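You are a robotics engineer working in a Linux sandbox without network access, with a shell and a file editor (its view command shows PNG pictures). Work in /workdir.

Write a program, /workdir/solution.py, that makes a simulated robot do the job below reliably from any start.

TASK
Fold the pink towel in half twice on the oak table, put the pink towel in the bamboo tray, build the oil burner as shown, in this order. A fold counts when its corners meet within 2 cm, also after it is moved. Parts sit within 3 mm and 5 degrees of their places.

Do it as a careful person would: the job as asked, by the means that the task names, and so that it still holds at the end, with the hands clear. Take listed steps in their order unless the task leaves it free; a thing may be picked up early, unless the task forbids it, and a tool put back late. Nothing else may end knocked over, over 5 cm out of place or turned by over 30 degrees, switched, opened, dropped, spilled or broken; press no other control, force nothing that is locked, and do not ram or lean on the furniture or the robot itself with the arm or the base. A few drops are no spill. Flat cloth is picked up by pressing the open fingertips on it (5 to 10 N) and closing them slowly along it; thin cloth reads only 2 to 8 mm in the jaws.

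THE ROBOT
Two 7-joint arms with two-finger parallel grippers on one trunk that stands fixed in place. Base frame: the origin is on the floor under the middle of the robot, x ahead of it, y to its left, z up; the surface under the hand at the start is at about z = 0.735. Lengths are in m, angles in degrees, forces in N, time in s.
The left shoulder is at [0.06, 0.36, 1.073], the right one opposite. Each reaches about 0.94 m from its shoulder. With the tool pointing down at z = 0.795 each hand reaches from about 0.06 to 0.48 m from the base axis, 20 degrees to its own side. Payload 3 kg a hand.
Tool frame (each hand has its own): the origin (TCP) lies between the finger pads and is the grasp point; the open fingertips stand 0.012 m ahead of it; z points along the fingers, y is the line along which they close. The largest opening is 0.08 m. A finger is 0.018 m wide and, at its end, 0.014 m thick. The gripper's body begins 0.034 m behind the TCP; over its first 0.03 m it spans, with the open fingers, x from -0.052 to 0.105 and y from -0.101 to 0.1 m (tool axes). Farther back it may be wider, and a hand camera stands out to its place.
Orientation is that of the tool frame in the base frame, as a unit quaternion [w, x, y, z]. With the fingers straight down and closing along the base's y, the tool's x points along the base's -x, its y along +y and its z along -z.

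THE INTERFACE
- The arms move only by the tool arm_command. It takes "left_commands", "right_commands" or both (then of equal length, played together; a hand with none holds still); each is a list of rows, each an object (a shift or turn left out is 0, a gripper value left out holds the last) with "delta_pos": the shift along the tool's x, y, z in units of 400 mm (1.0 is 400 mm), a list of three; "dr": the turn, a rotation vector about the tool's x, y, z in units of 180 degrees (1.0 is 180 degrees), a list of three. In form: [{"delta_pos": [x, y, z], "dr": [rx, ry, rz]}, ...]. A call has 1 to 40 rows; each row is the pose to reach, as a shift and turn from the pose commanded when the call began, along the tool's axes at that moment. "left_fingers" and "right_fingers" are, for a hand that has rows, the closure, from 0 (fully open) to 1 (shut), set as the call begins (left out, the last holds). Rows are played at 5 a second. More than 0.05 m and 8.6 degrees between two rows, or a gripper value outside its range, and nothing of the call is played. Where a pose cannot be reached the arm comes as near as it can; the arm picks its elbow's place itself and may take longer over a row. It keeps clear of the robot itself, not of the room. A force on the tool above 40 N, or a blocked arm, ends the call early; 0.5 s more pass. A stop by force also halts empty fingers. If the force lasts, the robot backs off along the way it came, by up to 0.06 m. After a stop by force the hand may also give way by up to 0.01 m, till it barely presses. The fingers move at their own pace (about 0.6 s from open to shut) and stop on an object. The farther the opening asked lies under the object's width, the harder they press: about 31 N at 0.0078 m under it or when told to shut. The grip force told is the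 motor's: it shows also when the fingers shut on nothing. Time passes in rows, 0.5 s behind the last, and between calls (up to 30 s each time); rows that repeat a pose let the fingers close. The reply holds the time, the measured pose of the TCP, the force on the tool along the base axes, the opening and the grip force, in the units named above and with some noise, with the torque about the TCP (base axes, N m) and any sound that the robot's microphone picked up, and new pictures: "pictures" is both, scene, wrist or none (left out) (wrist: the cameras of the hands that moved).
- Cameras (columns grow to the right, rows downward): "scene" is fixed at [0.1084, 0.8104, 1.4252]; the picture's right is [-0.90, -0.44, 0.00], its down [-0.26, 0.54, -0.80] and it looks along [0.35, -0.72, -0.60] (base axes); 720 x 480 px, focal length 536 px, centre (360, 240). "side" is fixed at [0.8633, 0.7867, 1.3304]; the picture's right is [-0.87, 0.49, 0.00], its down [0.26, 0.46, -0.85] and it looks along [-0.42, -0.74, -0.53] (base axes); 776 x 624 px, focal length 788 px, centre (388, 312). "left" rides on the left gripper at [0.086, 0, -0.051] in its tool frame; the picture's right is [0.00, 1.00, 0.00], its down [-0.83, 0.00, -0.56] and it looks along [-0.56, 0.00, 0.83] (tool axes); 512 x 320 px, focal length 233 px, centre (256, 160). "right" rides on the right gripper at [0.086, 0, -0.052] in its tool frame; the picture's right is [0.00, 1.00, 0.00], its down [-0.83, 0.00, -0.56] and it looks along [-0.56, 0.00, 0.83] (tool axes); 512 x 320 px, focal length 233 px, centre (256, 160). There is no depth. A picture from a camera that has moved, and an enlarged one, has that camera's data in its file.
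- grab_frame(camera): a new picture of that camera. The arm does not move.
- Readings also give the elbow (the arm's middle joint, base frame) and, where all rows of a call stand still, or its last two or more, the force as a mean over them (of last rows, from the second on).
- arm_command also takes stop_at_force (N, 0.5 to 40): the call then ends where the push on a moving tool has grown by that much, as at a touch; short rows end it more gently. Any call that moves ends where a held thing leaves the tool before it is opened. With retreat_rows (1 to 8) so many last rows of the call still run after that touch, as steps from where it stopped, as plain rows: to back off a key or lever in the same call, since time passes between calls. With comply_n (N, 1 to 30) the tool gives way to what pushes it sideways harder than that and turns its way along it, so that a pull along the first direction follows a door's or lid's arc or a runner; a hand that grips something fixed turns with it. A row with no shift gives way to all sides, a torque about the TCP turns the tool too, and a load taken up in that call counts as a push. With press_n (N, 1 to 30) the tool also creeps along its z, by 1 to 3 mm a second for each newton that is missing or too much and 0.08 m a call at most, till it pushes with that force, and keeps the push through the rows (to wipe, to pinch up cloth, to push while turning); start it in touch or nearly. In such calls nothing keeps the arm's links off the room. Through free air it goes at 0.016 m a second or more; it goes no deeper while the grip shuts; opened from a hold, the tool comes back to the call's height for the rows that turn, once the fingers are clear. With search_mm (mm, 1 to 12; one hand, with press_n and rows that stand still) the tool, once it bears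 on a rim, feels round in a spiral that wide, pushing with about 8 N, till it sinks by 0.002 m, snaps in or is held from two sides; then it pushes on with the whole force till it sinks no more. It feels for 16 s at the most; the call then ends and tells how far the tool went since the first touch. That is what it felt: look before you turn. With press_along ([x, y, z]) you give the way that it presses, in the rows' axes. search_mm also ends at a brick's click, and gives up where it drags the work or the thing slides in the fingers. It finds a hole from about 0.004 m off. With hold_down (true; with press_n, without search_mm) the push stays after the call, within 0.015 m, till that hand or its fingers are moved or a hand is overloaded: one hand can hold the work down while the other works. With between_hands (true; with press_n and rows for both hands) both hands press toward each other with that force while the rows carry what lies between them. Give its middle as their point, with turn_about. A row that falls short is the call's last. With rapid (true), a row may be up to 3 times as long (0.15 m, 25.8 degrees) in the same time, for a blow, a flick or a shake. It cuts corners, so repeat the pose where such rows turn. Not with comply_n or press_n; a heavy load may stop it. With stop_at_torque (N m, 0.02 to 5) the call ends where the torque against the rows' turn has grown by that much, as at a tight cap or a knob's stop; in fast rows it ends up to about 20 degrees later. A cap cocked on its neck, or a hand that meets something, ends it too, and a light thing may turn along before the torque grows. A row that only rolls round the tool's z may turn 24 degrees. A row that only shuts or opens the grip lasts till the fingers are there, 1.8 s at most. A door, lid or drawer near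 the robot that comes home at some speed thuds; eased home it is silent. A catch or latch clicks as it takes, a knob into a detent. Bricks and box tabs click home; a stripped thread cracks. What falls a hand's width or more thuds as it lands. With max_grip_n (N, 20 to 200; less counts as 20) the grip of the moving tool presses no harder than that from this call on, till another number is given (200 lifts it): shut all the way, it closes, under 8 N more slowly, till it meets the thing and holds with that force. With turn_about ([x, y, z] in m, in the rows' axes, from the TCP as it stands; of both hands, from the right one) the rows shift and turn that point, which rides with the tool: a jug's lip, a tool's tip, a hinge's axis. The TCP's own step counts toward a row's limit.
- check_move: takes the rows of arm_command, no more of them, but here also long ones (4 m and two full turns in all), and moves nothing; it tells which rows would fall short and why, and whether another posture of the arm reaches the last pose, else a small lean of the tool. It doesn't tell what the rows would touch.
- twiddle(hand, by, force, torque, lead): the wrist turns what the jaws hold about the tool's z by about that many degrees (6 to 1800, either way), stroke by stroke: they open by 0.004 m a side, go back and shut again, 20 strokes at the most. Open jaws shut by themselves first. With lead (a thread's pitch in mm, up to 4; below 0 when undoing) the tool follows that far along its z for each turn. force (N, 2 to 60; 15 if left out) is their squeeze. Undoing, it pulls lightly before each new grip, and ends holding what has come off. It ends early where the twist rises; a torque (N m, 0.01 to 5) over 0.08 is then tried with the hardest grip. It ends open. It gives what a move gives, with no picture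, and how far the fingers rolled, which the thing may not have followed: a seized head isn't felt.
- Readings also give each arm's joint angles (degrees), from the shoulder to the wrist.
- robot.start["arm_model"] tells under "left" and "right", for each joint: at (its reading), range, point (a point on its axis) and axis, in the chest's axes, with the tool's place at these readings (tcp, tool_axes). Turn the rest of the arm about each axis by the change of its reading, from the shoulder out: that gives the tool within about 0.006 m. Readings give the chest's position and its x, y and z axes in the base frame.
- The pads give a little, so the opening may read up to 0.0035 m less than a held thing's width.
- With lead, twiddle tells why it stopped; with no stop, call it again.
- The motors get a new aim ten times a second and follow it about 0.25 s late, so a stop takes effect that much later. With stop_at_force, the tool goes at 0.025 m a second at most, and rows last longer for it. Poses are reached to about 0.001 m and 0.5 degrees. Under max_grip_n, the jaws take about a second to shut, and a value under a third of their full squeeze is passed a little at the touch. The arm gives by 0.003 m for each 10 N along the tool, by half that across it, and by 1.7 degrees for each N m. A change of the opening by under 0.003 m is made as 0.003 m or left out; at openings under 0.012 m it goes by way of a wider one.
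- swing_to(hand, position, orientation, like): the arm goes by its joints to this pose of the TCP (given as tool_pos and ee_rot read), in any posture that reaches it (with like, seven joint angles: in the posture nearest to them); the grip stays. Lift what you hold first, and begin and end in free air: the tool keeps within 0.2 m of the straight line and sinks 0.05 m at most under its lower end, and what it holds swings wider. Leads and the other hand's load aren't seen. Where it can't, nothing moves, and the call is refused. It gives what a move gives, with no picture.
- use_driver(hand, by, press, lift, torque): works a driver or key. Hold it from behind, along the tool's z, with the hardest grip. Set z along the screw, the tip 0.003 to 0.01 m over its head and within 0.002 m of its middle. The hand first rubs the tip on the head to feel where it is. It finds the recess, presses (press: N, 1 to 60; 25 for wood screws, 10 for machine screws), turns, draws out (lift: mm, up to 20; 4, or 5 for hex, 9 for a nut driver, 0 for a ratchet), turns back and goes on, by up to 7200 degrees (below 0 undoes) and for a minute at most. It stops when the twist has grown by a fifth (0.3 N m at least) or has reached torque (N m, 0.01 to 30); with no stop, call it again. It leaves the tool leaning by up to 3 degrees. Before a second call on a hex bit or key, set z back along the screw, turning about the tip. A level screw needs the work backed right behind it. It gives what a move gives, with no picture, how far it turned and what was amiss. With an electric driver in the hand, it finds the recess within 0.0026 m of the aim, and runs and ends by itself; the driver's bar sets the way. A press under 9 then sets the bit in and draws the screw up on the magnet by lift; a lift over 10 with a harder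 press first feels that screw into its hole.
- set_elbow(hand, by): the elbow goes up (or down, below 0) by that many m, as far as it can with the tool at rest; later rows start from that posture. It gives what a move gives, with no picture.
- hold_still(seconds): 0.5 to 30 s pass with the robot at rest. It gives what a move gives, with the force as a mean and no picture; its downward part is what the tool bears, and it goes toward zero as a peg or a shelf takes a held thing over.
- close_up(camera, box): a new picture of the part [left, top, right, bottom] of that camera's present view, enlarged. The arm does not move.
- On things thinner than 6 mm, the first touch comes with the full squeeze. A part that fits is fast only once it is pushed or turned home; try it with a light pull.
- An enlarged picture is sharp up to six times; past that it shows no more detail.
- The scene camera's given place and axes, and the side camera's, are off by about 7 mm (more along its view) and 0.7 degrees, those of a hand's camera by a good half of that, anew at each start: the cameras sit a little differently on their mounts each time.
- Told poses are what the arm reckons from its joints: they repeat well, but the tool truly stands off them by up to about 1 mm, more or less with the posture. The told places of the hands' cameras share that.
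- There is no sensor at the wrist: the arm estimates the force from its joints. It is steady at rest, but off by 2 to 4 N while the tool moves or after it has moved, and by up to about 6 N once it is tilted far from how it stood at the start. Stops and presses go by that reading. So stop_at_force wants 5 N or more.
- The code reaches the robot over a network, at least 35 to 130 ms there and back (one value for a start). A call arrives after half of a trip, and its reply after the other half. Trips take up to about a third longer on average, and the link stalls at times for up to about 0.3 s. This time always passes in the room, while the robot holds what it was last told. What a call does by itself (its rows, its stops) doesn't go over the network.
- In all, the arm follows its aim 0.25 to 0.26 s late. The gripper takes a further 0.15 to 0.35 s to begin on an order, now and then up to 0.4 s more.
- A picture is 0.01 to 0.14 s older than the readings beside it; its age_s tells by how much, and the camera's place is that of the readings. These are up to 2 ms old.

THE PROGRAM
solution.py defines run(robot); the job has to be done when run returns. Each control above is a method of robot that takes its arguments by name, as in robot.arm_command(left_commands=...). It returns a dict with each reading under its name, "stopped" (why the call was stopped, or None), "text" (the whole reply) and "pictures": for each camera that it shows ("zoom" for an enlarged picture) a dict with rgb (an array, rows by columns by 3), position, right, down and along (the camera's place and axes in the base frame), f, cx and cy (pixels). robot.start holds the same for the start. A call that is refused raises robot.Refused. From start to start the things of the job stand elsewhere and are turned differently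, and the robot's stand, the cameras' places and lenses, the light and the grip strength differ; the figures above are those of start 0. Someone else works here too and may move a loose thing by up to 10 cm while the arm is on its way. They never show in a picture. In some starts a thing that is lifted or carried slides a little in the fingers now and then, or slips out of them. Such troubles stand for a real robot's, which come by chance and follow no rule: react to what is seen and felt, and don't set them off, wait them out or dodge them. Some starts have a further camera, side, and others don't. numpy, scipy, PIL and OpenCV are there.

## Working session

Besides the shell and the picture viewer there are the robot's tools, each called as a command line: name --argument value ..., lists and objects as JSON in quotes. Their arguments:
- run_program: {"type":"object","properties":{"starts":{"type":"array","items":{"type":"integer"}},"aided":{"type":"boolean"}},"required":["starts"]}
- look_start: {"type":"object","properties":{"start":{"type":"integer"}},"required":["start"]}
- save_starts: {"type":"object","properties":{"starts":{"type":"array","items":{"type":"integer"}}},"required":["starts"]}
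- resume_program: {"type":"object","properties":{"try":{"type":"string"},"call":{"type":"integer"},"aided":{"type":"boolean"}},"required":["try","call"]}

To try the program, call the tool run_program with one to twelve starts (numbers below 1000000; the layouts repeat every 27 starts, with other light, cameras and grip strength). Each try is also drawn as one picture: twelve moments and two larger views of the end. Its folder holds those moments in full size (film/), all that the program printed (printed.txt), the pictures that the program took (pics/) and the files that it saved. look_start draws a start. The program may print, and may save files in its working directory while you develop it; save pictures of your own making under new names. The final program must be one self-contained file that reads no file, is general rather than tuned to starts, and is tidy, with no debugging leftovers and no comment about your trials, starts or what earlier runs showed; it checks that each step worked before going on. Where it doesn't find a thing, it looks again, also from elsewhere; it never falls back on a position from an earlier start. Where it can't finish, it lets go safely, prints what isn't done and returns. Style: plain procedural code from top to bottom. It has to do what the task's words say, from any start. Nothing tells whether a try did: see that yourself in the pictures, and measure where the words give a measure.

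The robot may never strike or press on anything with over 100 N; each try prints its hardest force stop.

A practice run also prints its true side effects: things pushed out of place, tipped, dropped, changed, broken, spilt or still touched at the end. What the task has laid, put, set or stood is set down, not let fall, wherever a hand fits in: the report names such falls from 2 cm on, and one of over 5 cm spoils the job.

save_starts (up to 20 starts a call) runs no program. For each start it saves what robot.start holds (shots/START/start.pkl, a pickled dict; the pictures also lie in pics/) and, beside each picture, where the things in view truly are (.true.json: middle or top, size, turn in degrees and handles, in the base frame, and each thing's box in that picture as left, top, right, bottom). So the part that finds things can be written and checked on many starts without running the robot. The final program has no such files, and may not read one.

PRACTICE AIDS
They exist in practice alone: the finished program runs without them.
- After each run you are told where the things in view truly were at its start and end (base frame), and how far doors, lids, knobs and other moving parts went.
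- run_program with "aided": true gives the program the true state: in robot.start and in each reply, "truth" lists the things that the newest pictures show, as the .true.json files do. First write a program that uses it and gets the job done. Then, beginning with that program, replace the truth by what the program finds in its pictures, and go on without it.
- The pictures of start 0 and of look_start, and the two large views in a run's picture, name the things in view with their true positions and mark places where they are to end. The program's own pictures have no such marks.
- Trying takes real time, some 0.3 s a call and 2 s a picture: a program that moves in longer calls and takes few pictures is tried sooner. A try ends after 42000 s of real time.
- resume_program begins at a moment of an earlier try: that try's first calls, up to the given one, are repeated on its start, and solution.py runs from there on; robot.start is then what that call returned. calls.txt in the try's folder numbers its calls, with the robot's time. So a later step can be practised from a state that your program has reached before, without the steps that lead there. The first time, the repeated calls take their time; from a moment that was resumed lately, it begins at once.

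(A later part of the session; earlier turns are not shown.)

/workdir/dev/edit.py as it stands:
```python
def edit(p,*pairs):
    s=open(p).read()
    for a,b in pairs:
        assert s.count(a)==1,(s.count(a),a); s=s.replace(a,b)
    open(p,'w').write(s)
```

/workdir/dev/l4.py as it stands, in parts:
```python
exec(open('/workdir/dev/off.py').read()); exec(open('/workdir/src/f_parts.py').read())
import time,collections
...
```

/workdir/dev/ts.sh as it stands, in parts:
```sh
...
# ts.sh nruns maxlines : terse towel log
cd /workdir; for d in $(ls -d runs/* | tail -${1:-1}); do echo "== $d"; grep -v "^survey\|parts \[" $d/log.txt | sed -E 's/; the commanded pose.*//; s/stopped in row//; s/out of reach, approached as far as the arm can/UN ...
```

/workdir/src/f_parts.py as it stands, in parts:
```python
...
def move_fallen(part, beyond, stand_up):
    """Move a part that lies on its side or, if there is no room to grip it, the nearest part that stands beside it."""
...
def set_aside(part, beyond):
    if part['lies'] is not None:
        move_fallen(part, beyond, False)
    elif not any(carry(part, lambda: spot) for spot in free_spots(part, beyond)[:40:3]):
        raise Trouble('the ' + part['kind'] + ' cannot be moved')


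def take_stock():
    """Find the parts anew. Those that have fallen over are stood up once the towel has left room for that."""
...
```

run_program --starts '[206,205,0,2,4,5,6,9,11,14,22,24]' --aided true

```text
start 206: the program ran to its end; ended at 224 s after 95 calls; force stops 0; side effects: none; picture: runs/086_start206/film.png
truly, at the start (base frame, m): pink towel middle [0.54, -0.087, 0.754], its own corners [[0.5, -0.027, 0.738], [0.451, -0.173, 0.738], [0.673, -0.125, 0.739], [0.537, 0.053, 0.739]], 34% lying open; oak table top [0.685, -0.09, 0.735], turned -90.0 degrees; bamboo tray top [0.545, -0.435, 0.74], turned -90.0 degrees; burner base middle [0.613, 0.245, 0.746], turned -90.0 degrees; unlit tealight middle [0.519, 0.124, 0.743], turned -59.0 degrees; burner chimney middle [0.448, 0.308, 0.773], turned 38.0 degrees; oil dish middle [0.456, 0.449, 0.745], turned -140.0 degrees; geranium oil bottle middle [0.506, 0.231, 0.769], turned -164.0 degrees; geranium oil bottle middle [0.4, 0.044, 0.765], turned 172.0 degrees; burner parts tray middle [0.535, 0.255, 0.739], turned -90.0 degrees; oil burner leaflet middle [0.853, -0.162, 0.868], turned -98.0 degrees; bamboo tray middle [0.545, -0.435, 0.745], turned -90.0 degrees
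truly, at the end (base frame, m): pink towel middle [0.54, -0.087, 0.754], its own corners [[0.5, -0.027, 0.738], [0.451, -0.173, 0.738], [0.673, -0.125, 0.739], [0.537, 0.053, 0.739]], 34% lying open; oak table top [0.685, -0.09, 0.735], turned -90.0 degrees; bamboo tray top [0.545, -0.435, 0.74], turned -90.0 degrees; burner base middle [0.613, 0.245, 0.746], turned -90.0 degrees; unlit tealight middle [0.503, 0.189, 0.747], turned -68.0 degrees; burner chimney middle [0.448, 0.308, 0.773], turned 38.0 degrees; oil dish middle [0.456, 0.449, 0.745], turned -140.0 degrees; geranium oil bottle middle [0.524, 0.388, 0.765], turned -164.0 degrees; geranium oil bottle middle [0.356, 0.025, 0.748], turned 115.0 degrees; bamboo tray middle [0.545, -0.435, 0.745], turned -90.0 degrees; face scrub tube middle [0.614, -0.862, 1.125], turned -179.0 degrees; burner parts tray middle [0.535, 0.255, 0.739], turned -90.0 degrees; day cream jar middle [0.399, -0.873, 1.077], turned -179.0 degrees; face scrub tube middle [0.697, -0.86, 1.125], turned -179.0 degrees

start 205: the program ran to its end; ended at 448 s after 198 calls; force stops 1, the hardest at 50 N; side effects: none; picture: runs/086_start205/film.png
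truly, at the start (base frame, m): pink towel middle [0.591, -0.156, 0.753], its own corners [[0.556, -0.091, 0.738], [0.495, -0.235, 0.738], [0.723, -0.214, 0.739], [0.623, -0.021, 0.74]], 33% lying open; oak table top [0.685, -0.09, 0.735], turned -90.0 degrees; bamboo tray top [0.545, -0.435, 0.74], turned -90.0 degrees; burner base middle [0.714, 0.289, 0.746], turned -115.0 degrees; unlit tealight middle [0.564, 0.285, 0.747], turned 138.0 degrees; burner chimney middle [0.442, 0.022, 0.769], turned -174.0 degrees; oil dish middle [0.644, 0.341, 0.749], turned -117.0 degrees; geranium oil bottle middle [0.444, 0.391, 0.765], turned 10.0 degrees; geranium oil bottle middle [0.644, 0.432, 0.769], turned 162.0 degrees; burner parts tray middle [0.648, 0.332, 0.739], turned -115.0 degrees; bamboo tray middle [0.545, -0.435, 0.745], turned -90.0 degrees
truly, at the end (base frame, m): pink towel middle [0.534, -0.425, 0.77], its own corners [[0.531, -0.449, 0.743], [0.538, -0.445, 0.755], [0.572, -0.483, 0.743], [0.575, -0.376, 0.743]], 19% lying open; oak table top [0.685, -0.09, 0.735], turned -90.0 degrees; burner base middle [0.718, 0.293, 0.746], turned -115.0 degrees; burner chimney middle [0.718, 0.294, 0.781], turned -174.0 degrees; oil dish middle [0.719, 0.294, 0.818], turned 33.0 degrees; geranium oil bottle middle [0.692, 0.239, 0.777], turned -50.0 degrees; geranium oil bottle middle [0.743, 0.347, 0.777], turned 88.0 degrees; bamboo tray middle [0.545, -0.435, 0.745], turned -90.0 degrees; burner parts tray middle [0.648, 0.332, 0.739], turned -115.0 degrees
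truly, parts that move: till cash drawer slides from 0 (shut) to 300 (open) mm: 0 at the start, 0 to 0 on the way, 0 at the end

start 0: the program ran to its end; ended at 232 s after 91 calls; force stops 0; side effects: none; picture: runs/086_start0/film.png
truly, at the start (base frame, m): pink towel middle [0.484, -0.147, 0.753], its own corners [[0.47, -0.075, 0.738], [0.367, -0.191, 0.738], [0.59, -0.236, 0.739], [0.556, -0.022, 0.741]], 35% lying open; oak table top [0.585, -0.09, 0.735], turned -90.0 degrees; bamboo tray top [0.445, -0.435, 0.74], turned -90.0 degrees; burner base middle [0.614, 0.238, 0.746], turned -92.0 degrees; unlit tealight middle [0.39, 0.401, 0.743], turned -6.0 degrees; burner chimney middle [0.358, -0.028, 0.769], turned 52.0 degrees; oil dish middle [0.312, 0.264, 0.745], turned 124.0 degrees; geranium oil bottle middle [0.543, 0.287, 0.769], turned 17.0 degrees; geranium oil bottle middle [0.442, 0.479, 0.765], turned 49.0 degrees; oil burner leaflet middle [0.792, -0.172, 0.868], turned -92.0 degrees; burner parts tray middle [0.536, 0.251, 0.739], turned -92.0 degrees; bamboo tray middle [0.445, -0.435, 0.745], turned -90.0 degrees; succulent middle [0.908, 0.45, 0.824], turned -90.0 degrees
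truly, at the end (base frame, m): pink towel middle [0.484, -0.147, 0.753], its own corners [[0.47, -0.075, 0.738], [0.367, -0.191, 0.738], [0.59, -0.236, 0.739], [0.556, -0.022, 0.741]], 35% lying open; oak table top [0.585, -0.09, 0.735], turned -90.0 degrees; bamboo tray top [0.445, -0.435, 0.74], turned -90.0 degrees; burner base middle [0.614, 0.238, 0.746], turned -92.0 degrees; unlit tealight middle [0.39, 0.401, 0.743], turned -6.0 degrees; burner chimney middle [0.518, 0.435, 0.764], turned 1.0 degrees; oil dish middle [0.312, 0.264, 0.745], turned 124.0 degrees; geranium oil bottle middle [0.543, 0.287, 0.769], turned 17.0 degrees; geranium oil bottle middle [0.442, 0.479, 0.765], turned 49.0 degrees; bamboo tray middle [0.445, -0.435, 0.745], turned -90.0 degrees; face scrub tube middle [0.597, -0.86, 1.125], turned -179.0 degrees; burner parts tray middle [0.536, 0.251, 0.739], turned -92.0 degrees; face scrub tube middle [0.676, -0.86, 1.125], turned 179.0 degrees

start 2: the program ran to its end; ended at 194 s after 99 calls; force stops 0; side effects: none; picture: runs/086_start2/film.png
truly, at the start (base frame, m): pink towel middle [0.55, -0.074, 0.754], its own corners [[0.551, -0.006, 0.738], [0.428, -0.101, 0.738], [0.634, -0.185, 0.74], [0.641, 0.035, 0.741]], 34% lying open; oak table top [0.685, -0.09, 0.735], turned -90.0 degrees; bamboo tray top [0.545, -0.435, 0.74], turned -90.0 degrees; burner base middle [0.613, 0.245, 0.746], turned -90.0 degrees; unlit tealight middle [0.49, 0.094, 0.743], turned -142.0 degrees; burner chimney middle [0.748, 0.223, 0.769], turned -14.0 degrees; oil dish middle [0.482, 0.295, 0.749], turned 95.0 degrees; geranium oil bottle middle [0.432, 0.41, 0.765], turned -139.0 degrees; geranium oil bottle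 middle [0.462, 0.034, 0.765], turned 160.0 degrees; burner parts tray middle [0.535, 0.255, 0.739], turned -90.0 degrees; bamboo tray middle [0.545, -0.435, 0.745], turned -90.0 degrees; oil burner leaflet middle [0.824, -0.043, 0.868], turned -93.0 degrees
truly, at the end (base frame, m): pink towel middle [0.55, -0.074, 0.754], its own corners [[0.551, -0.006, 0.738], [0.428, -0.101, 0.738], [0.634, -0.185, 0.74], [0.641, 0.035, 0.741]], 34% lying open; oak table top [0.685, -0.09, 0.735], turned -90.0 degrees; bamboo tray top [0.545, -0.435, 0.74], turned -90.0 degrees; burner base middle [0.613, 0.245, 0.746], turned -90.0 degrees; unlit tealight middle [0.505, 0.187, 0.747], turned -130.0 degrees; burner chimney middle [0.748, 0.223, 0.769], turned -14.0 degrees; oil dish middle [0.482, 0.295, 0.749], turned 95.0 degrees; geranium oil bottle middle [0.432, 0.41, 0.765], turned -139.0 degrees; geranium oil bottle middle [0.526, 0.406, 0.747], turned 150.0 degrees; bamboo tray middle [0.545, -0.435, 0.745], turned -90.0 degrees; burner parts tray middle [0.535, 0.255, 0.739], turned -90.0 degrees

start 4: the program ran to its end; ended at 158 s after 78 calls; force stops 0; side effects: none; picture: runs/086_start4/film.png
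truly, at the start (base frame, m): pink towel middle [0.657, -0.123, 0.755], its own corners [[0.631, -0.052, 0.738], [0.549, -0.187, 0.738], [0.779, -0.203, 0.738], [0.672, -0.001, 0.738]], 33% lying open; oak table top [0.785, -0.09, 0.735], turned -90.0 degrees; bamboo tray top [0.645, -0.435, 0.74], turned -90.0 degrees; burner base middle [0.746, 0.174, 0.746], turned -109.0 degrees; unlit tealight middle [0.474, 0.316, 0.743], turned 81.0 degrees; burner chimney middle [0.673, 0.268, 0.773], turned -109.0 degrees; oil dish middle [0.705, 0.341, 0.746], turned 90.0 degrees; geranium oil bottle middle [0.476, 0.393, 0.765], turned 169.0 degrees; geranium oil bottle middle [0.472, 0.01, 0.765], turned 13.0 degrees; bamboo tray middle [0.645, -0.435, 0.745], turned -90.0 degrees; burner parts tray middle [0.676, 0.209, 0.739], turned -109.0 degrees; oil burner leaflet middle [0.984, -0.098, 0.868], turned -86.0 degrees
truly, at the end (base frame, m): pink towel middle [0.657, -0.123, 0.755], its own corners [[0.631, -0.052, 0.738], [0.549, -0.187, 0.738], [0.779, -0.203, 0.738], [0.672, -0.001, 0.738]], 33% lying open; oak table top [0.785, -0.09, 0.735], turned -90.0 degrees; bamboo tray top [0.645, -0.435, 0.74], turned -90.0 degrees; burner base middle [0.746, 0.174, 0.746], turned -109.0 degrees; unlit tealight middle [0.474, 0.316, 0.743], turned 81.0 degrees; burner chimney middle [0.673, 0.268, 0.773], turned -109.0 degrees; oil dish middle [0.705, 0.341, 0.746], turned 90.0 degrees; geranium oil bottle middle [0.476, 0.393, 0.765], turned 169.0 degrees; geranium oil bottle middle [0.568, 0.413, 0.748], turned -120.0 degrees; bamboo tray middle [0.645, -0.435, 0.745], turned -90.0 degrees; day cream jar middle [0.499, -0.872, 1.077], turned -179.0 degrees;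 day cream jar middle [0.407, -0.874, 1.077], turned -61.0 degrees; face scrub tube middle [0.714, -0.862, 1.125], turned -179.0 degrees
truly, parts that move: till cash drawer slides from 0 (shut) to 300 (open) mm: 0 at the start, 0 to 0 on the way, 0 at the end

start 5: the program ran to its end; ended at 254 s after 79 calls; force stops 0; side effects: none; picture: runs/086_start5/film.png
truly, at the start (base frame, m): pink towel middle [0.576, -0.082, 0.755], its own corners [[0.574, -0.012, 0.738], [0.458, -0.119, 0.738], [0.675, -0.184, 0.74], [0.64, 0.035, 0.738]], 32% lying open; oak table top [0.685, -0.09, 0.735], turned -90.0 degrees; bamboo tray top [0.545, -0.435, 0.74], turned -90.0 degrees; burner base middle [0.663, 0.135, 0.746], turned -102.0 degrees; unlit tealight middle [0.378, 0.168, 0.743], turned -67.0 degrees; burner chimney middle [0.425, 0.45, 0.769], turned -5.0 degrees; oil dish middle [0.643, 0.396, 0.745], turned 69.0 degrees; geranium oil bottle middle [0.588, 0.144, 0.769], turned 2.0 degrees; geranium oil bottle middle [0.46, 0.334, 0.765], turned -103.0 degrees; burner parts tray middle [0.589, 0.161, 0.739], turned -102.0 degrees; bamboo tray middle [0.545, -0.435, 0.745], turned -90.0 degrees; oil burner leaflet middle [0.888, 0.007, 0.868], turned -91.0 degrees
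truly, at the end (base frame, m): pink towel middle [0.576, -0.082, 0.755], its own corners [[0.574, -0.012, 0.738], [0.458, -0.119, 0.738], [0.675, -0.184, 0.74], [0.64, 0.035, 0.738]], 32% lying open; oak table top [0.685, -0.09, 0.735], turned -90.0 degrees; bamboo tray top [0.545, -0.435, 0.74], turned -90.0 degrees; burner base middle [0.663, 0.135, 0.746], turned -102.0 degrees; unlit tealight middle [0.378, 0.168, 0.743], turned -67.0 degrees; burner chimney middle [0.425, 0.45, 0.769], turned -5.0 degrees; oil dish middle [0.643, 0.396, 0.745], turned 69.0 degrees; geranium oil bottle middle [0.625, 0.311, 0.747], turned -180.0 degrees; geranium oil bottle middle [0.46, 0.334, 0.765], turned -103.0 degrees; till cash key middle [0.259, 0.637, 1.074], slid to -0.0 (shut 0.0, open 0.002); till void key middle [0.259, 0.706, 1.096], slid to -0.0 (shut 0.0, open 0.002); bamboo tray middle [0.545, -0.435, 0.745], turned -90.0 degrees; face scrub tube middle [0.614, -0.862, 1.125], turned -179.0 degrees; face scrub tube middle [0.697, -0.86, 1.125], turned -179.0 degrees
truly, parts that move: till cash key slides from 0 (shut) to 2 (open) mm: -0 at the start, -0 to -0 on the way, -0 at the end; till void key slides from 0 (shut) to 2 (open) mm: -0 at the start, -0 to -0 on the way, -0 at the end

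start 6: the program ran to its end; ended at 187 s after 105 calls; force stops 0; side effects: none; picture: runs/086_start6/film.png
truly, at the start (base frame, m): pink towel middle [0.595, -0.125, 0.754], its own corners [[0.572, -0.054, 0.738], [0.486, -0.184, 0.738], [0.714, -0.206, 0.738], [0.634, 0.004, 0.738]], 33% lying open; oak table top [0.685, -0.09, 0.735], turned -90.0 degrees; bamboo tray top [0.545, -0.435, 0.74], turned -90.0 degrees; burner base middle [0.668, 0.208, 0.746], turned -69.0 degrees; unlit tealight middle [0.445, 0.474, 0.743], turned -9.0 degrees; burner chimney middle [0.559, 0.435, 0.769], turned 165.0 degrees; oil dish middle [0.372, 0.291, 0.745], turned -23.0 degrees; geranium oil bottle middle [0.581, 0.1, 0.769], turned 156.0 degrees; geranium oil bottle middle [0.388, 0.117, 0.765], turned 4.0 degrees; burner parts tray middle [0.591, 0.189, 0.739], turned -69.0 degrees; bamboo tray middle [0.545, -0.435, 0.745], turned -90.0 degrees; oil burner leaflet middle [0.893, -0.097, 0.868], turned -97.0 degrees
truly, at the end (base frame, m): pink towel middle [0.595, -0.125, 0.754], its own corners [[0.572, -0.054, 0.738], [0.486, -0.184, 0.738], [0.714, -0.206, 0.738], [0.634, 0.004, 0.738]], 33% lying open; oak table top [0.685, -0.09, 0.735], turned -90.0 degrees; bamboo tray top [0.545, -0.435, 0.74], turned -90.0 degrees; burner base middle [0.668, 0.208, 0.746], turned -69.0 degrees; unlit tealight middle [0.445, 0.474, 0.743], turned -9.0 degrees; burner chimney middle [0.559, 0.435, 0.769], turned 165.0 degrees; oil dish middle [0.372, 0.291, 0.745], turned -23.0 degrees; geranium oil bottle middle [0.527, 0.31, 0.765], turned 156.0 degrees; geranium oil bottle middle [0.447, 0.351, 0.747], turned 29.0 degrees; bamboo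 tray middle [0.545, -0.435, 0.745], turned -90.0 degrees; face scrub tube middle [0.614, -0.862, 1.125], turned -179.0 degrees; day cream jar middle [0.399, -0.872, 1.077], turned -179.0 degrees; face scrub tube middle [0.697, -0.86, 1.125], turned -179.0 degrees
truly, parts that move: till cash drawer slides from 0 (shut) to 300 (open) mm: 0 at the start, 0 to 0 on the way, 0 at the end

start 9: the program ran to its end; ended at 253 s after 111 calls; force stops 0; side effects: none; picture: runs/086_start9/film.png
truly, at the start (base frame, m): pink towel middle [0.551, -0.072, 0.755], its own corners [[0.557, -0.003, 0.738], [0.43, -0.088, 0.738], [0.632, -0.184, 0.74], [0.612, 0.028, 0.738]], 32% lying open; oak table top [0.635, -0.09, 0.735], turned -90.0 degrees; bamboo tray top [0.495, -0.435, 0.74], turned -90.0 degrees; burner base middle [0.639, 0.158, 0.746], turned -91.0 degrees; unlit tealight middle [0.477, 0.103, 0.747], turned -171.0 degrees; burner chimney middle [0.54, 0.225, 0.773], turned -91.0 degrees; oil dish middle [0.407, 0.398, 0.745], turned -107.0 degrees; geranium oil bottle middle [0.376, 0.122, 0.765], turned -135.0 degrees; geranium oil bottle middle [0.47, 0.206, 0.769], turned -174.0 degrees; burner parts tray middle [0.561, 0.17, 0.739], turned -91.0 degrees; oil burner leaflet middle [0.844, -0.188, 0.868], turned -93.0 degrees; bamboo tray middle [0.495, -0.435, 0.745], turned -90.0 degrees
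truly, at the end (base frame, m): pink towel middle [0.551, -0.072, 0.755], its own corners [[0.557, -0.003, 0.738], [0.43, -0.088, 0.738], [0.632, -0.184, 0.74], [0.612, 0.028, 0.738]], 32% lying open; oak table top [0.635, -0.09, 0.735], turned -90.0 degrees; bamboo tray top [0.495, -0.435, 0.74], turned -90.0 degrees; burner base middle [0.639, 0.158, 0.746], turned -91.0 degrees; unlit tealight middle [0.475, 0.165, 0.747], turned -71.0 degrees; burner chimney middle [0.575, 0.348, 0.764], turned -180.0 degrees; oil dish middle [0.407, 0.398, 0.745], turned -107.0 degrees; geranium oil bottle middle [0.475, 0.326, 0.765], turned -138.0 degrees; geranium oil bottle middle [0.395, 0.265, 0.765], turned -174.0 degrees; bamboo tray middle [0.495, -0.435, 0.745], turned -90.0 degrees

start 11: the program ran to its end; ended at 225 s after 102 calls; force stops 0; side effects: none; picture: runs/086_start11/film.png
truly, at the start (base frame, m): pink towel middle [0.479, -0.098, 0.754], its own corners [[0.451, -0.036, 0.738], [0.38, -0.173, 0.738], [0.612, -0.16, 0.74], [0.484, 0.032, 0.738]], 33% lying open; oak table top [0.635, -0.09, 0.735], turned -90.0 degrees; bamboo tray top [0.495, -0.435, 0.74], turned -90.0 degrees; burner base middle [0.583, 0.275, 0.746], turned 96.0 degrees; unlit tealight middle [0.46, 0.323, 0.747], turned -176.0 degrees; burner chimney middle [0.376, 0.414, 0.769], turned 147.0 degrees; oil dish middle [0.376, 0.013, 0.745], turned 127.0 degrees; geranium oil bottle middle [0.399, 0.293, 0.769], turned -108.0 degrees; geranium oil bottle middle [0.362, 0.085, 0.765], turned 163.0 degrees; burner parts tray middle [0.511, 0.263, 0.739], turned -91.0 degrees; oil burner leaflet middle [0.775, 0.042, 0.868], turned -90.0 degrees
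truly, at the end (base frame, m): pink towel middle [0.479, -0.098, 0.754], its own corners [[0.451, -0.036, 0.738], [0.38, -0.173, 0.738], [0.612, -0.16, 0.74], [0.484, 0.032, 0.738]], 33% lying open; oak table top [0.635, -0.09, 0.735], turned -90.0 degrees; bamboo tray top [0.495, -0.435, 0.74], turned -90.0 degrees; burner base middle [0.583, 0.275, 0.746], turned 96.0 degrees; unlit tealight middle [0.46, 0.323, 0.747], turned -176.0 degrees; burner chimney middle [0.376, 0.414, 0.769], turned 147.0 degrees; oil dish middle [0.376, 0.013, 0.745], turned 127.0 degrees; geranium oil bottle middle [0.399, 0.293, 0.769], turned -108.0 degrees; geranium oil bottle middle [0.5, 0.436, 0.747], turned -30.0 degrees; till cash key middle [0.209, 0.637, 1.074], slid to -0.0 (shut 0.0, open 0.002); bamboo tray middle [0.495, -0.435, 0.745], turned -90.0 degrees; burner parts tray middle [0.511, 0.263, 0.739], turned -91.0 degrees; day cream jar middle [0.349, -0.872, 1.077], turned -179.0 degrees
truly, parts that move: till cash key slides from 0 (shut) to 2 (open) mm: -0 at the start, -0 to -0 on the way, -0 at the end

start 14: the program ran to its end; ended at 233 s after 109 calls; force stops 0; side effects: none; picture: runs/086_start14/film.png
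truly, at the start (base frame, m): pink towel middle [0.593, 0.058, 0.754], its own corners [[0.547, 0.117, 0.738], [0.511, -0.036, 0.738], [0.724, 0.027, 0.74], [0.595, 0.181, 0.751]], 32% lying open; oak table top [0.635, 0.06, 0.735], turned -90.0 degrees; bamboo tray top [0.495, -0.285, 0.74], turned -90.0 degrees; burner base middle [0.618, 0.281, 0.746], turned -89.0 degrees; unlit tealight middle [0.499, 0.272, 0.747], turned 32.0 degrees; burner chimney middle [0.517, 0.343, 0.773], turned -89.0 degrees; oil dish middle [0.338, 0.194, 0.745], turned 5.0 degrees; geranium oil bottle middle [0.365, 0.315, 0.765], turned 80.0 degrees; geranium oil bottle middle [0.386, 0.573, 0.765], turned -41.0 degrees; bamboo tray middle [0.495, -0.285, 0.745], turned -90.0 degrees; burner parts tray middle [0.54, 0.289, 0.739], turned -89.0 degrees; oil burner leaflet middle [0.839, 0.116, 0.868], turned -92.0 degrees
truly, at the end (base frame, m): pink towel middle [0.593, 0.058, 0.754], its own corners [[0.547, 0.117, 0.738], [0.511, -0.036, 0.738], [0.724, 0.027, 0.74], [0.595, 0.181, 0.751]], 32% lying open; oak table top [0.635, 0.06, 0.735], turned -90.0 degrees; bamboo tray top [0.495, -0.285, 0.74], turned -90.0 degrees; burner base middle [0.618, 0.281, 0.746], turned -89.0 degrees; unlit tealight middle [0.499, 0.322, 0.747], turned 33.0 degrees; burner chimney middle [0.601, 0.462, 0.764], turned -179.0 degrees; oil dish middle [0.499, 0.443, 0.745], turned 115.0 degrees; geranium oil bottle middle [0.399, 0.422, 0.765], turned 80.0 degrees; geranium oil bottle middle [0.386, 0.573, 0.765], turned -41.0 degrees; face scrub tube middle [0.564, -0.712, 1.125], turned -179.0 degrees; face scrub tube middle [0.647, -0.71, 1.125], turned -179.0 degrees; face scrub tube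 middle [0.562, -0.771, 1.125], turned -178.0 degrees; face scrub tube middle [0.476, -0.773, 1.125], turned 178.0 degrees; face scrub tube middle [0.725, -0.711, 1.125], turned 179.0 degrees; face scrub tube middle [0.646, -0.773, 1.125], turned 178.0 degrees; face scrub tube middle [0.728, -0.773, 1.125], turned -178.0 degrees

start 22: the program ran to its end; ended at 173 s after 78 calls; force stops 0; side effects: none; picture: runs/086_start22/film.png
truly, at the start (base frame, m): pink towel middle [0.675, -0.144, 0.754], its own corners [[0.661, -0.074, 0.738], [0.558, -0.188, 0.738], [0.779, -0.232, 0.738], [0.744, -0.02, 0.74]], 34% lying open; oak table top [0.785, -0.09, 0.735], turned -90.0 degrees; bamboo tray top [0.645, -0.435, 0.74], turned -90.0 degrees; burner base middle [0.729, 0.193, 0.746], turned -86.0 degrees; unlit tealight middle [0.477, 0.133, 0.743], turned -18.0 degrees; burner chimney middle [0.58, 0.115, 0.773], turned -64.0 degrees; oil dish middle [0.64, 0.441, 0.745], turned 7.0 degrees; geranium oil bottle middle [0.656, 0.141, 0.769], turned 72.0 degrees; geranium oil bottle middle [0.589, 0.364, 0.765], turned 4.0 degrees; burner parts tray middle [0.651, 0.197, 0.739], turned -86.0 degrees; bamboo tray middle [0.645, -0.435, 0.745], turned -90.0 degrees
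truly, at the end (base frame, m): pink towel middle [0.675, -0.144, 0.754], its own corners [[0.661, -0.074, 0.738], [0.558, -0.188, 0.738], [0.779, -0.232, 0.738], [0.744, -0.02, 0.74]], 34% lying open; oak table top [0.785, -0.09, 0.735], turned -90.0 degrees; bamboo tray top [0.645, -0.435, 0.74], turned -90.0 degrees; burner base middle [0.729, 0.193, 0.746], turned -86.0 degrees; unlit tealight middle [0.477, 0.133, 0.743], turned -18.0 degrees; burner chimney middle [0.578, 0.115, 0.773], turned -63.0 degrees; oil dish middle [0.64, 0.441, 0.745], turned 7.0 degrees; geranium oil bottle middle [0.704, 0.372, 0.748], turned 151.0 degrees; geranium oil bottle middle [0.589, 0.364, 0.765], turned 4.0 degrees; bamboo tray middle [0.645, -0.435, 0.745], turned -90.0 degrees; day cream jar middle [0.499, -0.873, 1.077], turned -179.0 degrees
truly, parts that move: till cash drawer slides from 0 (shut) to 300 (open) mm: 0 at the start, 0 to 0 on the way, 0 at the end

start 24: the program ran to its end; ended at 247 s after 86 calls; force stops 0; side effects: none; picture: runs/086_start24/film.png
truly, at the start (base frame, m): pink towel middle [0.572, -0.109, 0.755], its own corners [[0.552, -0.04, 0.738], [0.464, -0.167, 0.738], [0.681, -0.201, 0.757], [0.612, 0.022, 0.738]], 32% lying open; oak table top [0.585, -0.09, 0.735], turned -90.0 degrees; bamboo tray top [0.445, -0.435, 0.74], turned -90.0 degrees; burner base middle [0.513, 0.245, 0.746], turned -90.0 degrees; unlit tealight middle [0.421, 0.331, 0.747], turned -151.0 degrees; burner chimney middle [0.265, 0.31, 0.769], turned 115.0 degrees; oil dish middle [0.368, 0.424, 0.745], turned 72.0 degrees; geranium oil bottle middle [0.267, 0.239, 0.765], turned -2.0 degrees; geranium oil bottle middle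 [0.568, 0.113, 0.765], turned 105.0 degrees; burner parts tray middle [0.435, 0.255, 0.739], turned -90.0 degrees; oil burner leaflet middle [0.751, -0.039, 0.868], turned -83.0 degrees; bamboo tray middle [0.445, -0.435, 0.745], turned -90.0 degrees
truly, at the end (base frame, m): pink towel middle [0.572, -0.109, 0.755], its own corners [[0.552, -0.04, 0.738], [0.464, -0.167, 0.738], [0.681, -0.201, 0.757], [0.612, 0.022, 0.738]], 32% lying open; oak table top [0.585, -0.09, 0.735], turned -90.0 degrees; bamboo tray top [0.445, -0.435, 0.74], turned -90.0 degrees; burner base middle [0.513, 0.245, 0.746], turned -90.0 degrees; unlit tealight middle [0.421, 0.331, 0.747], turned -151.0 degrees; burner chimney middle [0.265, 0.31, 0.769], turned 115.0 degrees; oil dish middle [0.368, 0.424, 0.745], turned 72.0 degrees; geranium oil bottle middle [0.469, 0.411, 0.765], turned 8.0 degrees; geranium oil bottle middle [0.624, 0.309, 0.748], turned -179.0 degrees; bamboo tray middle [0.445, -0.435, 0.745], turned -90.0 degrees; face scrub tube middle [0.514, -0.862, 1.125], turned -179.0 degrees; face scrub tube middle [0.597, -0.86, 1.125], turned -179.0 degrees; burner parts tray middle [0.435, 0.255, 0.739], turned -90.0 degrees; face scrub tube middle [0.676, -0.86, 1.125], turned 179.0 degrees
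```

```bash
cd /workdir; for s in 206 0 4 9 ; do echo "=== $s"; cat runs/086_start$s/log.txt | sed -E 's/<[^>]*> //g' | cut -c1-200 | tail -n 22 | head -14; done; grep -E "TOPPLE|LYING|raise|TROUBLE|MISS|Trace|stop|left the" runs/086_start205/log.txt | cut -c1-200
```

```text
=== 206
survey [0.7  0.96 0.9 ] layout 17 table -1,0 bamboo -1,3 leaflet 3,7
@18 parts [0.92 0.99 0.83 0.79 0.87 0.7  0.62]
TOPPLE 398,40,735 30
@34 parts [0.93 0.98 0.8  0.79 0.84 0.7  0.58]
@34 bottle l yaws -40,-40 pitch -0 dz 0.1 @45 tealight l yaws -90,-100 pitch -0 dz -0.4 @59 LYING bottle 434,60,735 27 d 3,1,1 q 0.72 body -> 628,417,751 -120 true 434,61,748 [28, 18, 10, 142, -8, 21,
@62 raise gap 23.8 z 751
  [@63 stopped in row 5 (left hand): the held thing left the tool]
@68 LYING bottle 419,56,735 35 d -12,-2,10 q 0.04 body -> 628,417,751 -120 true 356,25,748 [30, 18, 9, 142, -8, 20, 71]
@71 LYING bottle 421,64,735 37 d -11,5,11 q 0.05 body -> 628,417,751 -120 true 356,25,748 [29, 18, 9, 142, -8, 21, 71]
@74 LYING bottle 428,49,735 38 d -3,-9,13 q 0.06 body -> 628,417,751 -120 true 356,25,748 [32, 18, 7, 142, -7, 21, 71]
@77 LYING bottle 423,71,735 37 d -8,13,11 q 0.05 body -> 628,417,751 -120 true 356,25,748 [31, 18, 8, 141, -7, 21, 70]
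@80 LYING bottle 420,59,735 36 d -12,0,11 q 0.04 body -> 628,417,751 -120 true 356,25,748 [31, 18, 8, 142, -8, 20, 71]
@83 LYING bottle 421,61,735 31 d -10,3,5 q 0.06 body -> 628,417,751 -120 true 356,25,748 [34, 18, 6, 142, -5, 21, 69]
@86 LYING bottle 428,57,735 31 d -3,-1,6 q 0.06 body -> 628,417,751 -120 true 356,25,748 [33, 18, 6, 142, -5, 20, 70]
=== 0
survey [0.8  0.98 0.93] layout 0 table -3,4 bamboo 1,1 leaflet 0,1
@18 parts [0.98 0.98 0.65 0.79 0.92 0.62 0.62]
TOPPLE chimney 322,-6,735
@42 parts [0.98 0.98 0.51 0.76 0.93 0.65 0.64]
@44 LYING chimney 321,-4,735 60 d 1,-2,-1 q 0.69 body -> 522,434,769 90 true 320,-5,764 [70, 12, -14, 148, 8, 21, -71]
@47 raise gap 57.7 z 770
dz 1.0 @58 LYING chimney 327,2,735 74 d 7,4,13 q 0.06 body -> 522,434,769 90 true 518,435,764 [59, 12, -4, 148, 2, 20, -66]
@61 LYING chimney 327,0,735 73 d 7,2,12 q 0.05 body -> 522,434,769 90 true 518,435,764 [59, 12, -4, 148, 4, 21, -67]
@64 LYING chimney 309,-3,735 67 d -11,-1,6 q 0.05 body -> 522,434,769 90 true 518,435,764 [60, 12, -5, 148, 3, 21, -67]
@67 LYING chimney 327,-8,735 74 d 7,-7,13 q 0.06 body -> 522,434,769 90 true 518,435,764 [59, 12, -4, 148, 2, 21, -67]
@70 LYING chimney 328,-5,735 73 d 8,-3,12 q 0.05 body -> 522,434,769 90 true 518,435,764 [58, 12, -3, 148, 2, 20, -66]
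@73 LYING chimney 328,-1,735 73 d 8,1,12 q 0.05 body -> 522,434,769 90 true 518,435,764 [57, 12, -2, 148, 1, 21, -66]
@76 LYING chimney 327,4,735 72 d 7,5,11 q 0.06 body -> 522,434,769 90 true 518,435,764 [56, 12, -1, 148, 1, 21, -66]
@79 LYING chimney 326,-3,735 73 d 6,-1,12 q 0.05 body -> 522,434,769 90 true 518,435,764 [55, 12, 0, 148, 0, 21, -65]
=== 4
survey [0.79 0.9  0.8 ] layout 4 table 1,-2 bamboo -1,-1 leaflet 6,-3
@18 parts [0.95 0.98 0.82 0.85 0.94 0.82 0.78]
TOPPLE 476,12,735 330
@33 parts [0.95 0.98 0.81 0.85 0.94 0.8  0.69]
@35 LYING bottle 509,0,735 340 d -4,-1,0 q 0.69 body -> 559,412,751 -30 true 509,1,748 [30, 28, 8, 122, -8, 30, 24]
@38 raise gap 23.8 z 751
dz 0.0 @46 LYING bottle 507,2,735 343 d -6,1,3 q 0.03 body -> 559,412,751 -30 true 476,393,765 [23, 30, 15, 122, -15, 30, 29]
@49 LYING bottle 508,8,735 332 d -4,6,-9 q 0.04 body -> 559,412,751 -30 true 476,393,765 [23, 29, 14, 122, -14, 30, 29]
@52 LYING bottle 507,11,735 329 d -5,9,-11 q 0.04 body -> 559,412,751 -30 true 476,393,765 [24, 29, 14, 122, -14, 30, 29]
@55 LYING bottle 509,7,735 331 d -4,5,-9 q 0.03 body -> 559,412,751 -30 true 476,393,765 [24, 29, 14, 122, -14, 30, 28]
@58 LYING bottle 507,5,735 335 d -5,3,-5 q 0.03 body -> 559,412,751 -30 true 476,393,765 [24, 29, 14, 122, -13, 30, 28]
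@61 LYING bottle 504,5,735 338 d -9,4,-2 q 0.03 body -> 559,412,751 -30 true 476,393,765 [23, 29, 15, 122, -15, 30, 29]
@64 LYING bottle 508,3,735 331 d -5,1,-9 q 0.03 body -> 559,412,751 -30 true 476,393,765 [23, 29, 15, 122, -14, 30, 29]
@67 LYING bottle 506,6,735 337 d -6,4,-3 q 0.04 body -> 559,412,751 -30 true 476,393,765 [23, 29, 15, 122, -14, 30, 29]
=== 9
survey [0.68 0.94 0.83] layout 9 table -1,-4 bamboo 1,5 leaflet 0,1
@18 parts [0.97 0.99 0.8  0.73 0.92 0.69 0.64]
TOPPLE chimney 374,6,735
@40 parts [0.98 0.98 0.55 0.78 0.91 0.72 0.68]
@40 bottle l yaws -40,-40 pitch -0 dz 0.5 @51 bottle l yaws -40,-40 pitch -0 dz 0.6 @63 tealight l yaws -120,-20 pitch -0 dz -0.8 @76 LYING chimney 376,7,735 60 d 4,2,-0 q 0.73 body -> 574,346,769 90 
@79 raise gap 57.5 z 769
dz -0.3 @87 LYING chimney 382,-3,735 73 d 11,-8,13 q 0.05 body -> 574,346,769 90 true 575,348,764 [53, 15, -4, 142, 2, 23, -72]
@90 LYING chimney 383,4,735 75 d 11,-1,15 q 0.05 body -> 574,346,769 90 true 575,348,764 [51, 15, -2, 143, 2, 23, -73]
@93 LYING chimney 377,4,735 72 d 6,-1,12 q 0.05 body -> 574,346,769 90 true 575,348,764 [50, 15, -1, 142, 1, 23, -72]
@96 LYING chimney 378,5,735 72 d 7,-0,12 q 0.06 body -> 574,346,769 90 true 575,348,764 [49, 15, 0, 143, 0, 22, -72]
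@99 LYING chimney 376,3,735 73 d 5,-2,13 q 0.05 body -> 574,346,769 90 true 575,348,764 [48, 14, 0, 143, 0, 23, -72]
@102 LYING chimney 378,1,735 72 d 6,-4,12 q 0.06 body -> 574,346,769 90 true 575,348,764 [46, 15, 2, 143, -1, 23, -70]
@105 LYING chimney 378,2,735 72 d 6,-3,12 q 0.06 body -> 574,346,769 90 true 575,348,764 [46, 15, 3, 142, -1, 23, -71]
@108 LYING chimney 382,5,735 73 d 10,-0,13 q 0.05 body -> 574,346,769 90 true 575,348,764 [44, 15, 4, 142, -3, 23, -69]
  @24 MISS 2.5 2,-2,10
  [@25 stopped in row 1 (left hand): the force on the tool passed its limit at 50 N]
TOPPLE chimney 444,32,735
TOPPLE 642,433,739 345
@127 LYING bottle 649,328,739 343 d 2,-2,-2 q 0.60 body -> 584,180,751 -90 true 651,328,752 [2, 27, 1, 128, 7, 13, -18]
@130 raise gap 24.0 z 755
@146 LYING bottle 582,173,735 270 d 2,-0,0 q 0.66 cap -> 548,198,792 -120 true 582,172,748 [26, 42, 10, 100, -46, 80, -29]
@149 raise gap 18.1 z 755
```

```bash
cd /workdir && python3 - <<'EOF'
import sys,re; sys.path.insert(0,'dev')
from edit import edit
edit('src/f_parts.py',("""        move_fallen(part, beyond, False)
""","""        move_fallen(part, beyond, False)
        take_stock()
"""))
EOF
dev/full.sh dev/top.py; python3 dev/final.py; python3 dev/lint.py tmp/final.py | grep -v "unused local"; grep -n "snap(\|look_at(\|see_towel(" tmp/final.py | cut -c1-170; grep -n "note_\|DEV\|print(\|keep(\|log_" tmp/final.py
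```

```text
1830 lines
unused []
longest 139
794:def snap(hand):
808:def look_at(hand, target, distance, yaws=(0, -30, 30, -60, 60, -90, 90), pitches=(21, 30, 10, 40, 0, -10, -20), opening=None):
818:    return snap(hand)
846:    view = look_at('right', world['bamboo'][0], 0.36, opening=0.08)
940:            views.append(snap('left'))
1011:    foot, score = fit_part(snap(hand), kind, part['foot'], 0.014)
1016:        foot, score = fit_part(snap(hand), kind, foot, 0.002)
1133:    middle, yaw, score = fit_lying(snap(hand), part['kind'], part['foot'], 0.012, part['lies'] + np.arange(-12, 13, 3))
1221:        view = look_at(hand, centre, 0.2, [yaw + turn for turn in (0, 30, -30) for yaw in yaws], (0, -10, 45, -20))
1224:        views = [view, look_at(hand, centre, 0.36)]
1233:    if fit_base(snap(hand), part):
1287:def see_towel(near, distance, z=TABLE + 0.003):
1290:        state['overview'] = look_at('right', near, distance, opening=0.08)
1322:    edge = towel_outline(snap(hand), marks[0, 2])[0]
1488:    edge = towel_outline(look_at(hand, fold_place(0.09, 0.1 * SIDE[hand] - 0.03), 0.3, opening=0.08))[0]
1520:    view = snap(other)
1590:    view = look_at(hand, fold_place(0.09, 0.04 * SIDE[hand]), 0.27, opening=0.08)
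1634:    corners = [corner_near(towel_outline(snap(hand))[0], fold_place(0.01, SIDE[hand] * LONG / 2), 0.05)
1671:    edge = see_towel(fold_place(0.115), 0.4)
1738:    corner = outer_corner(towel_outline(snap(hand), TABLE + 0.01)[0], corner, back, along)
1749:        edge = see_towel(fold_place(0.07), 0.3, TABLE + 0.006)
1775:        edge = see_towel(near, 0.3, TABLE + 0.014)
1785:        spread = corner_spread(snap(hand), state['overview'], corner, ways, TABLE + 0.004 * in_tray)
1811:    edge = see_towel(fold_place(0.15), 0.38)
1827:        print('Not done: ' + '; '.join(to_do) + '. Reason:', trouble)
```

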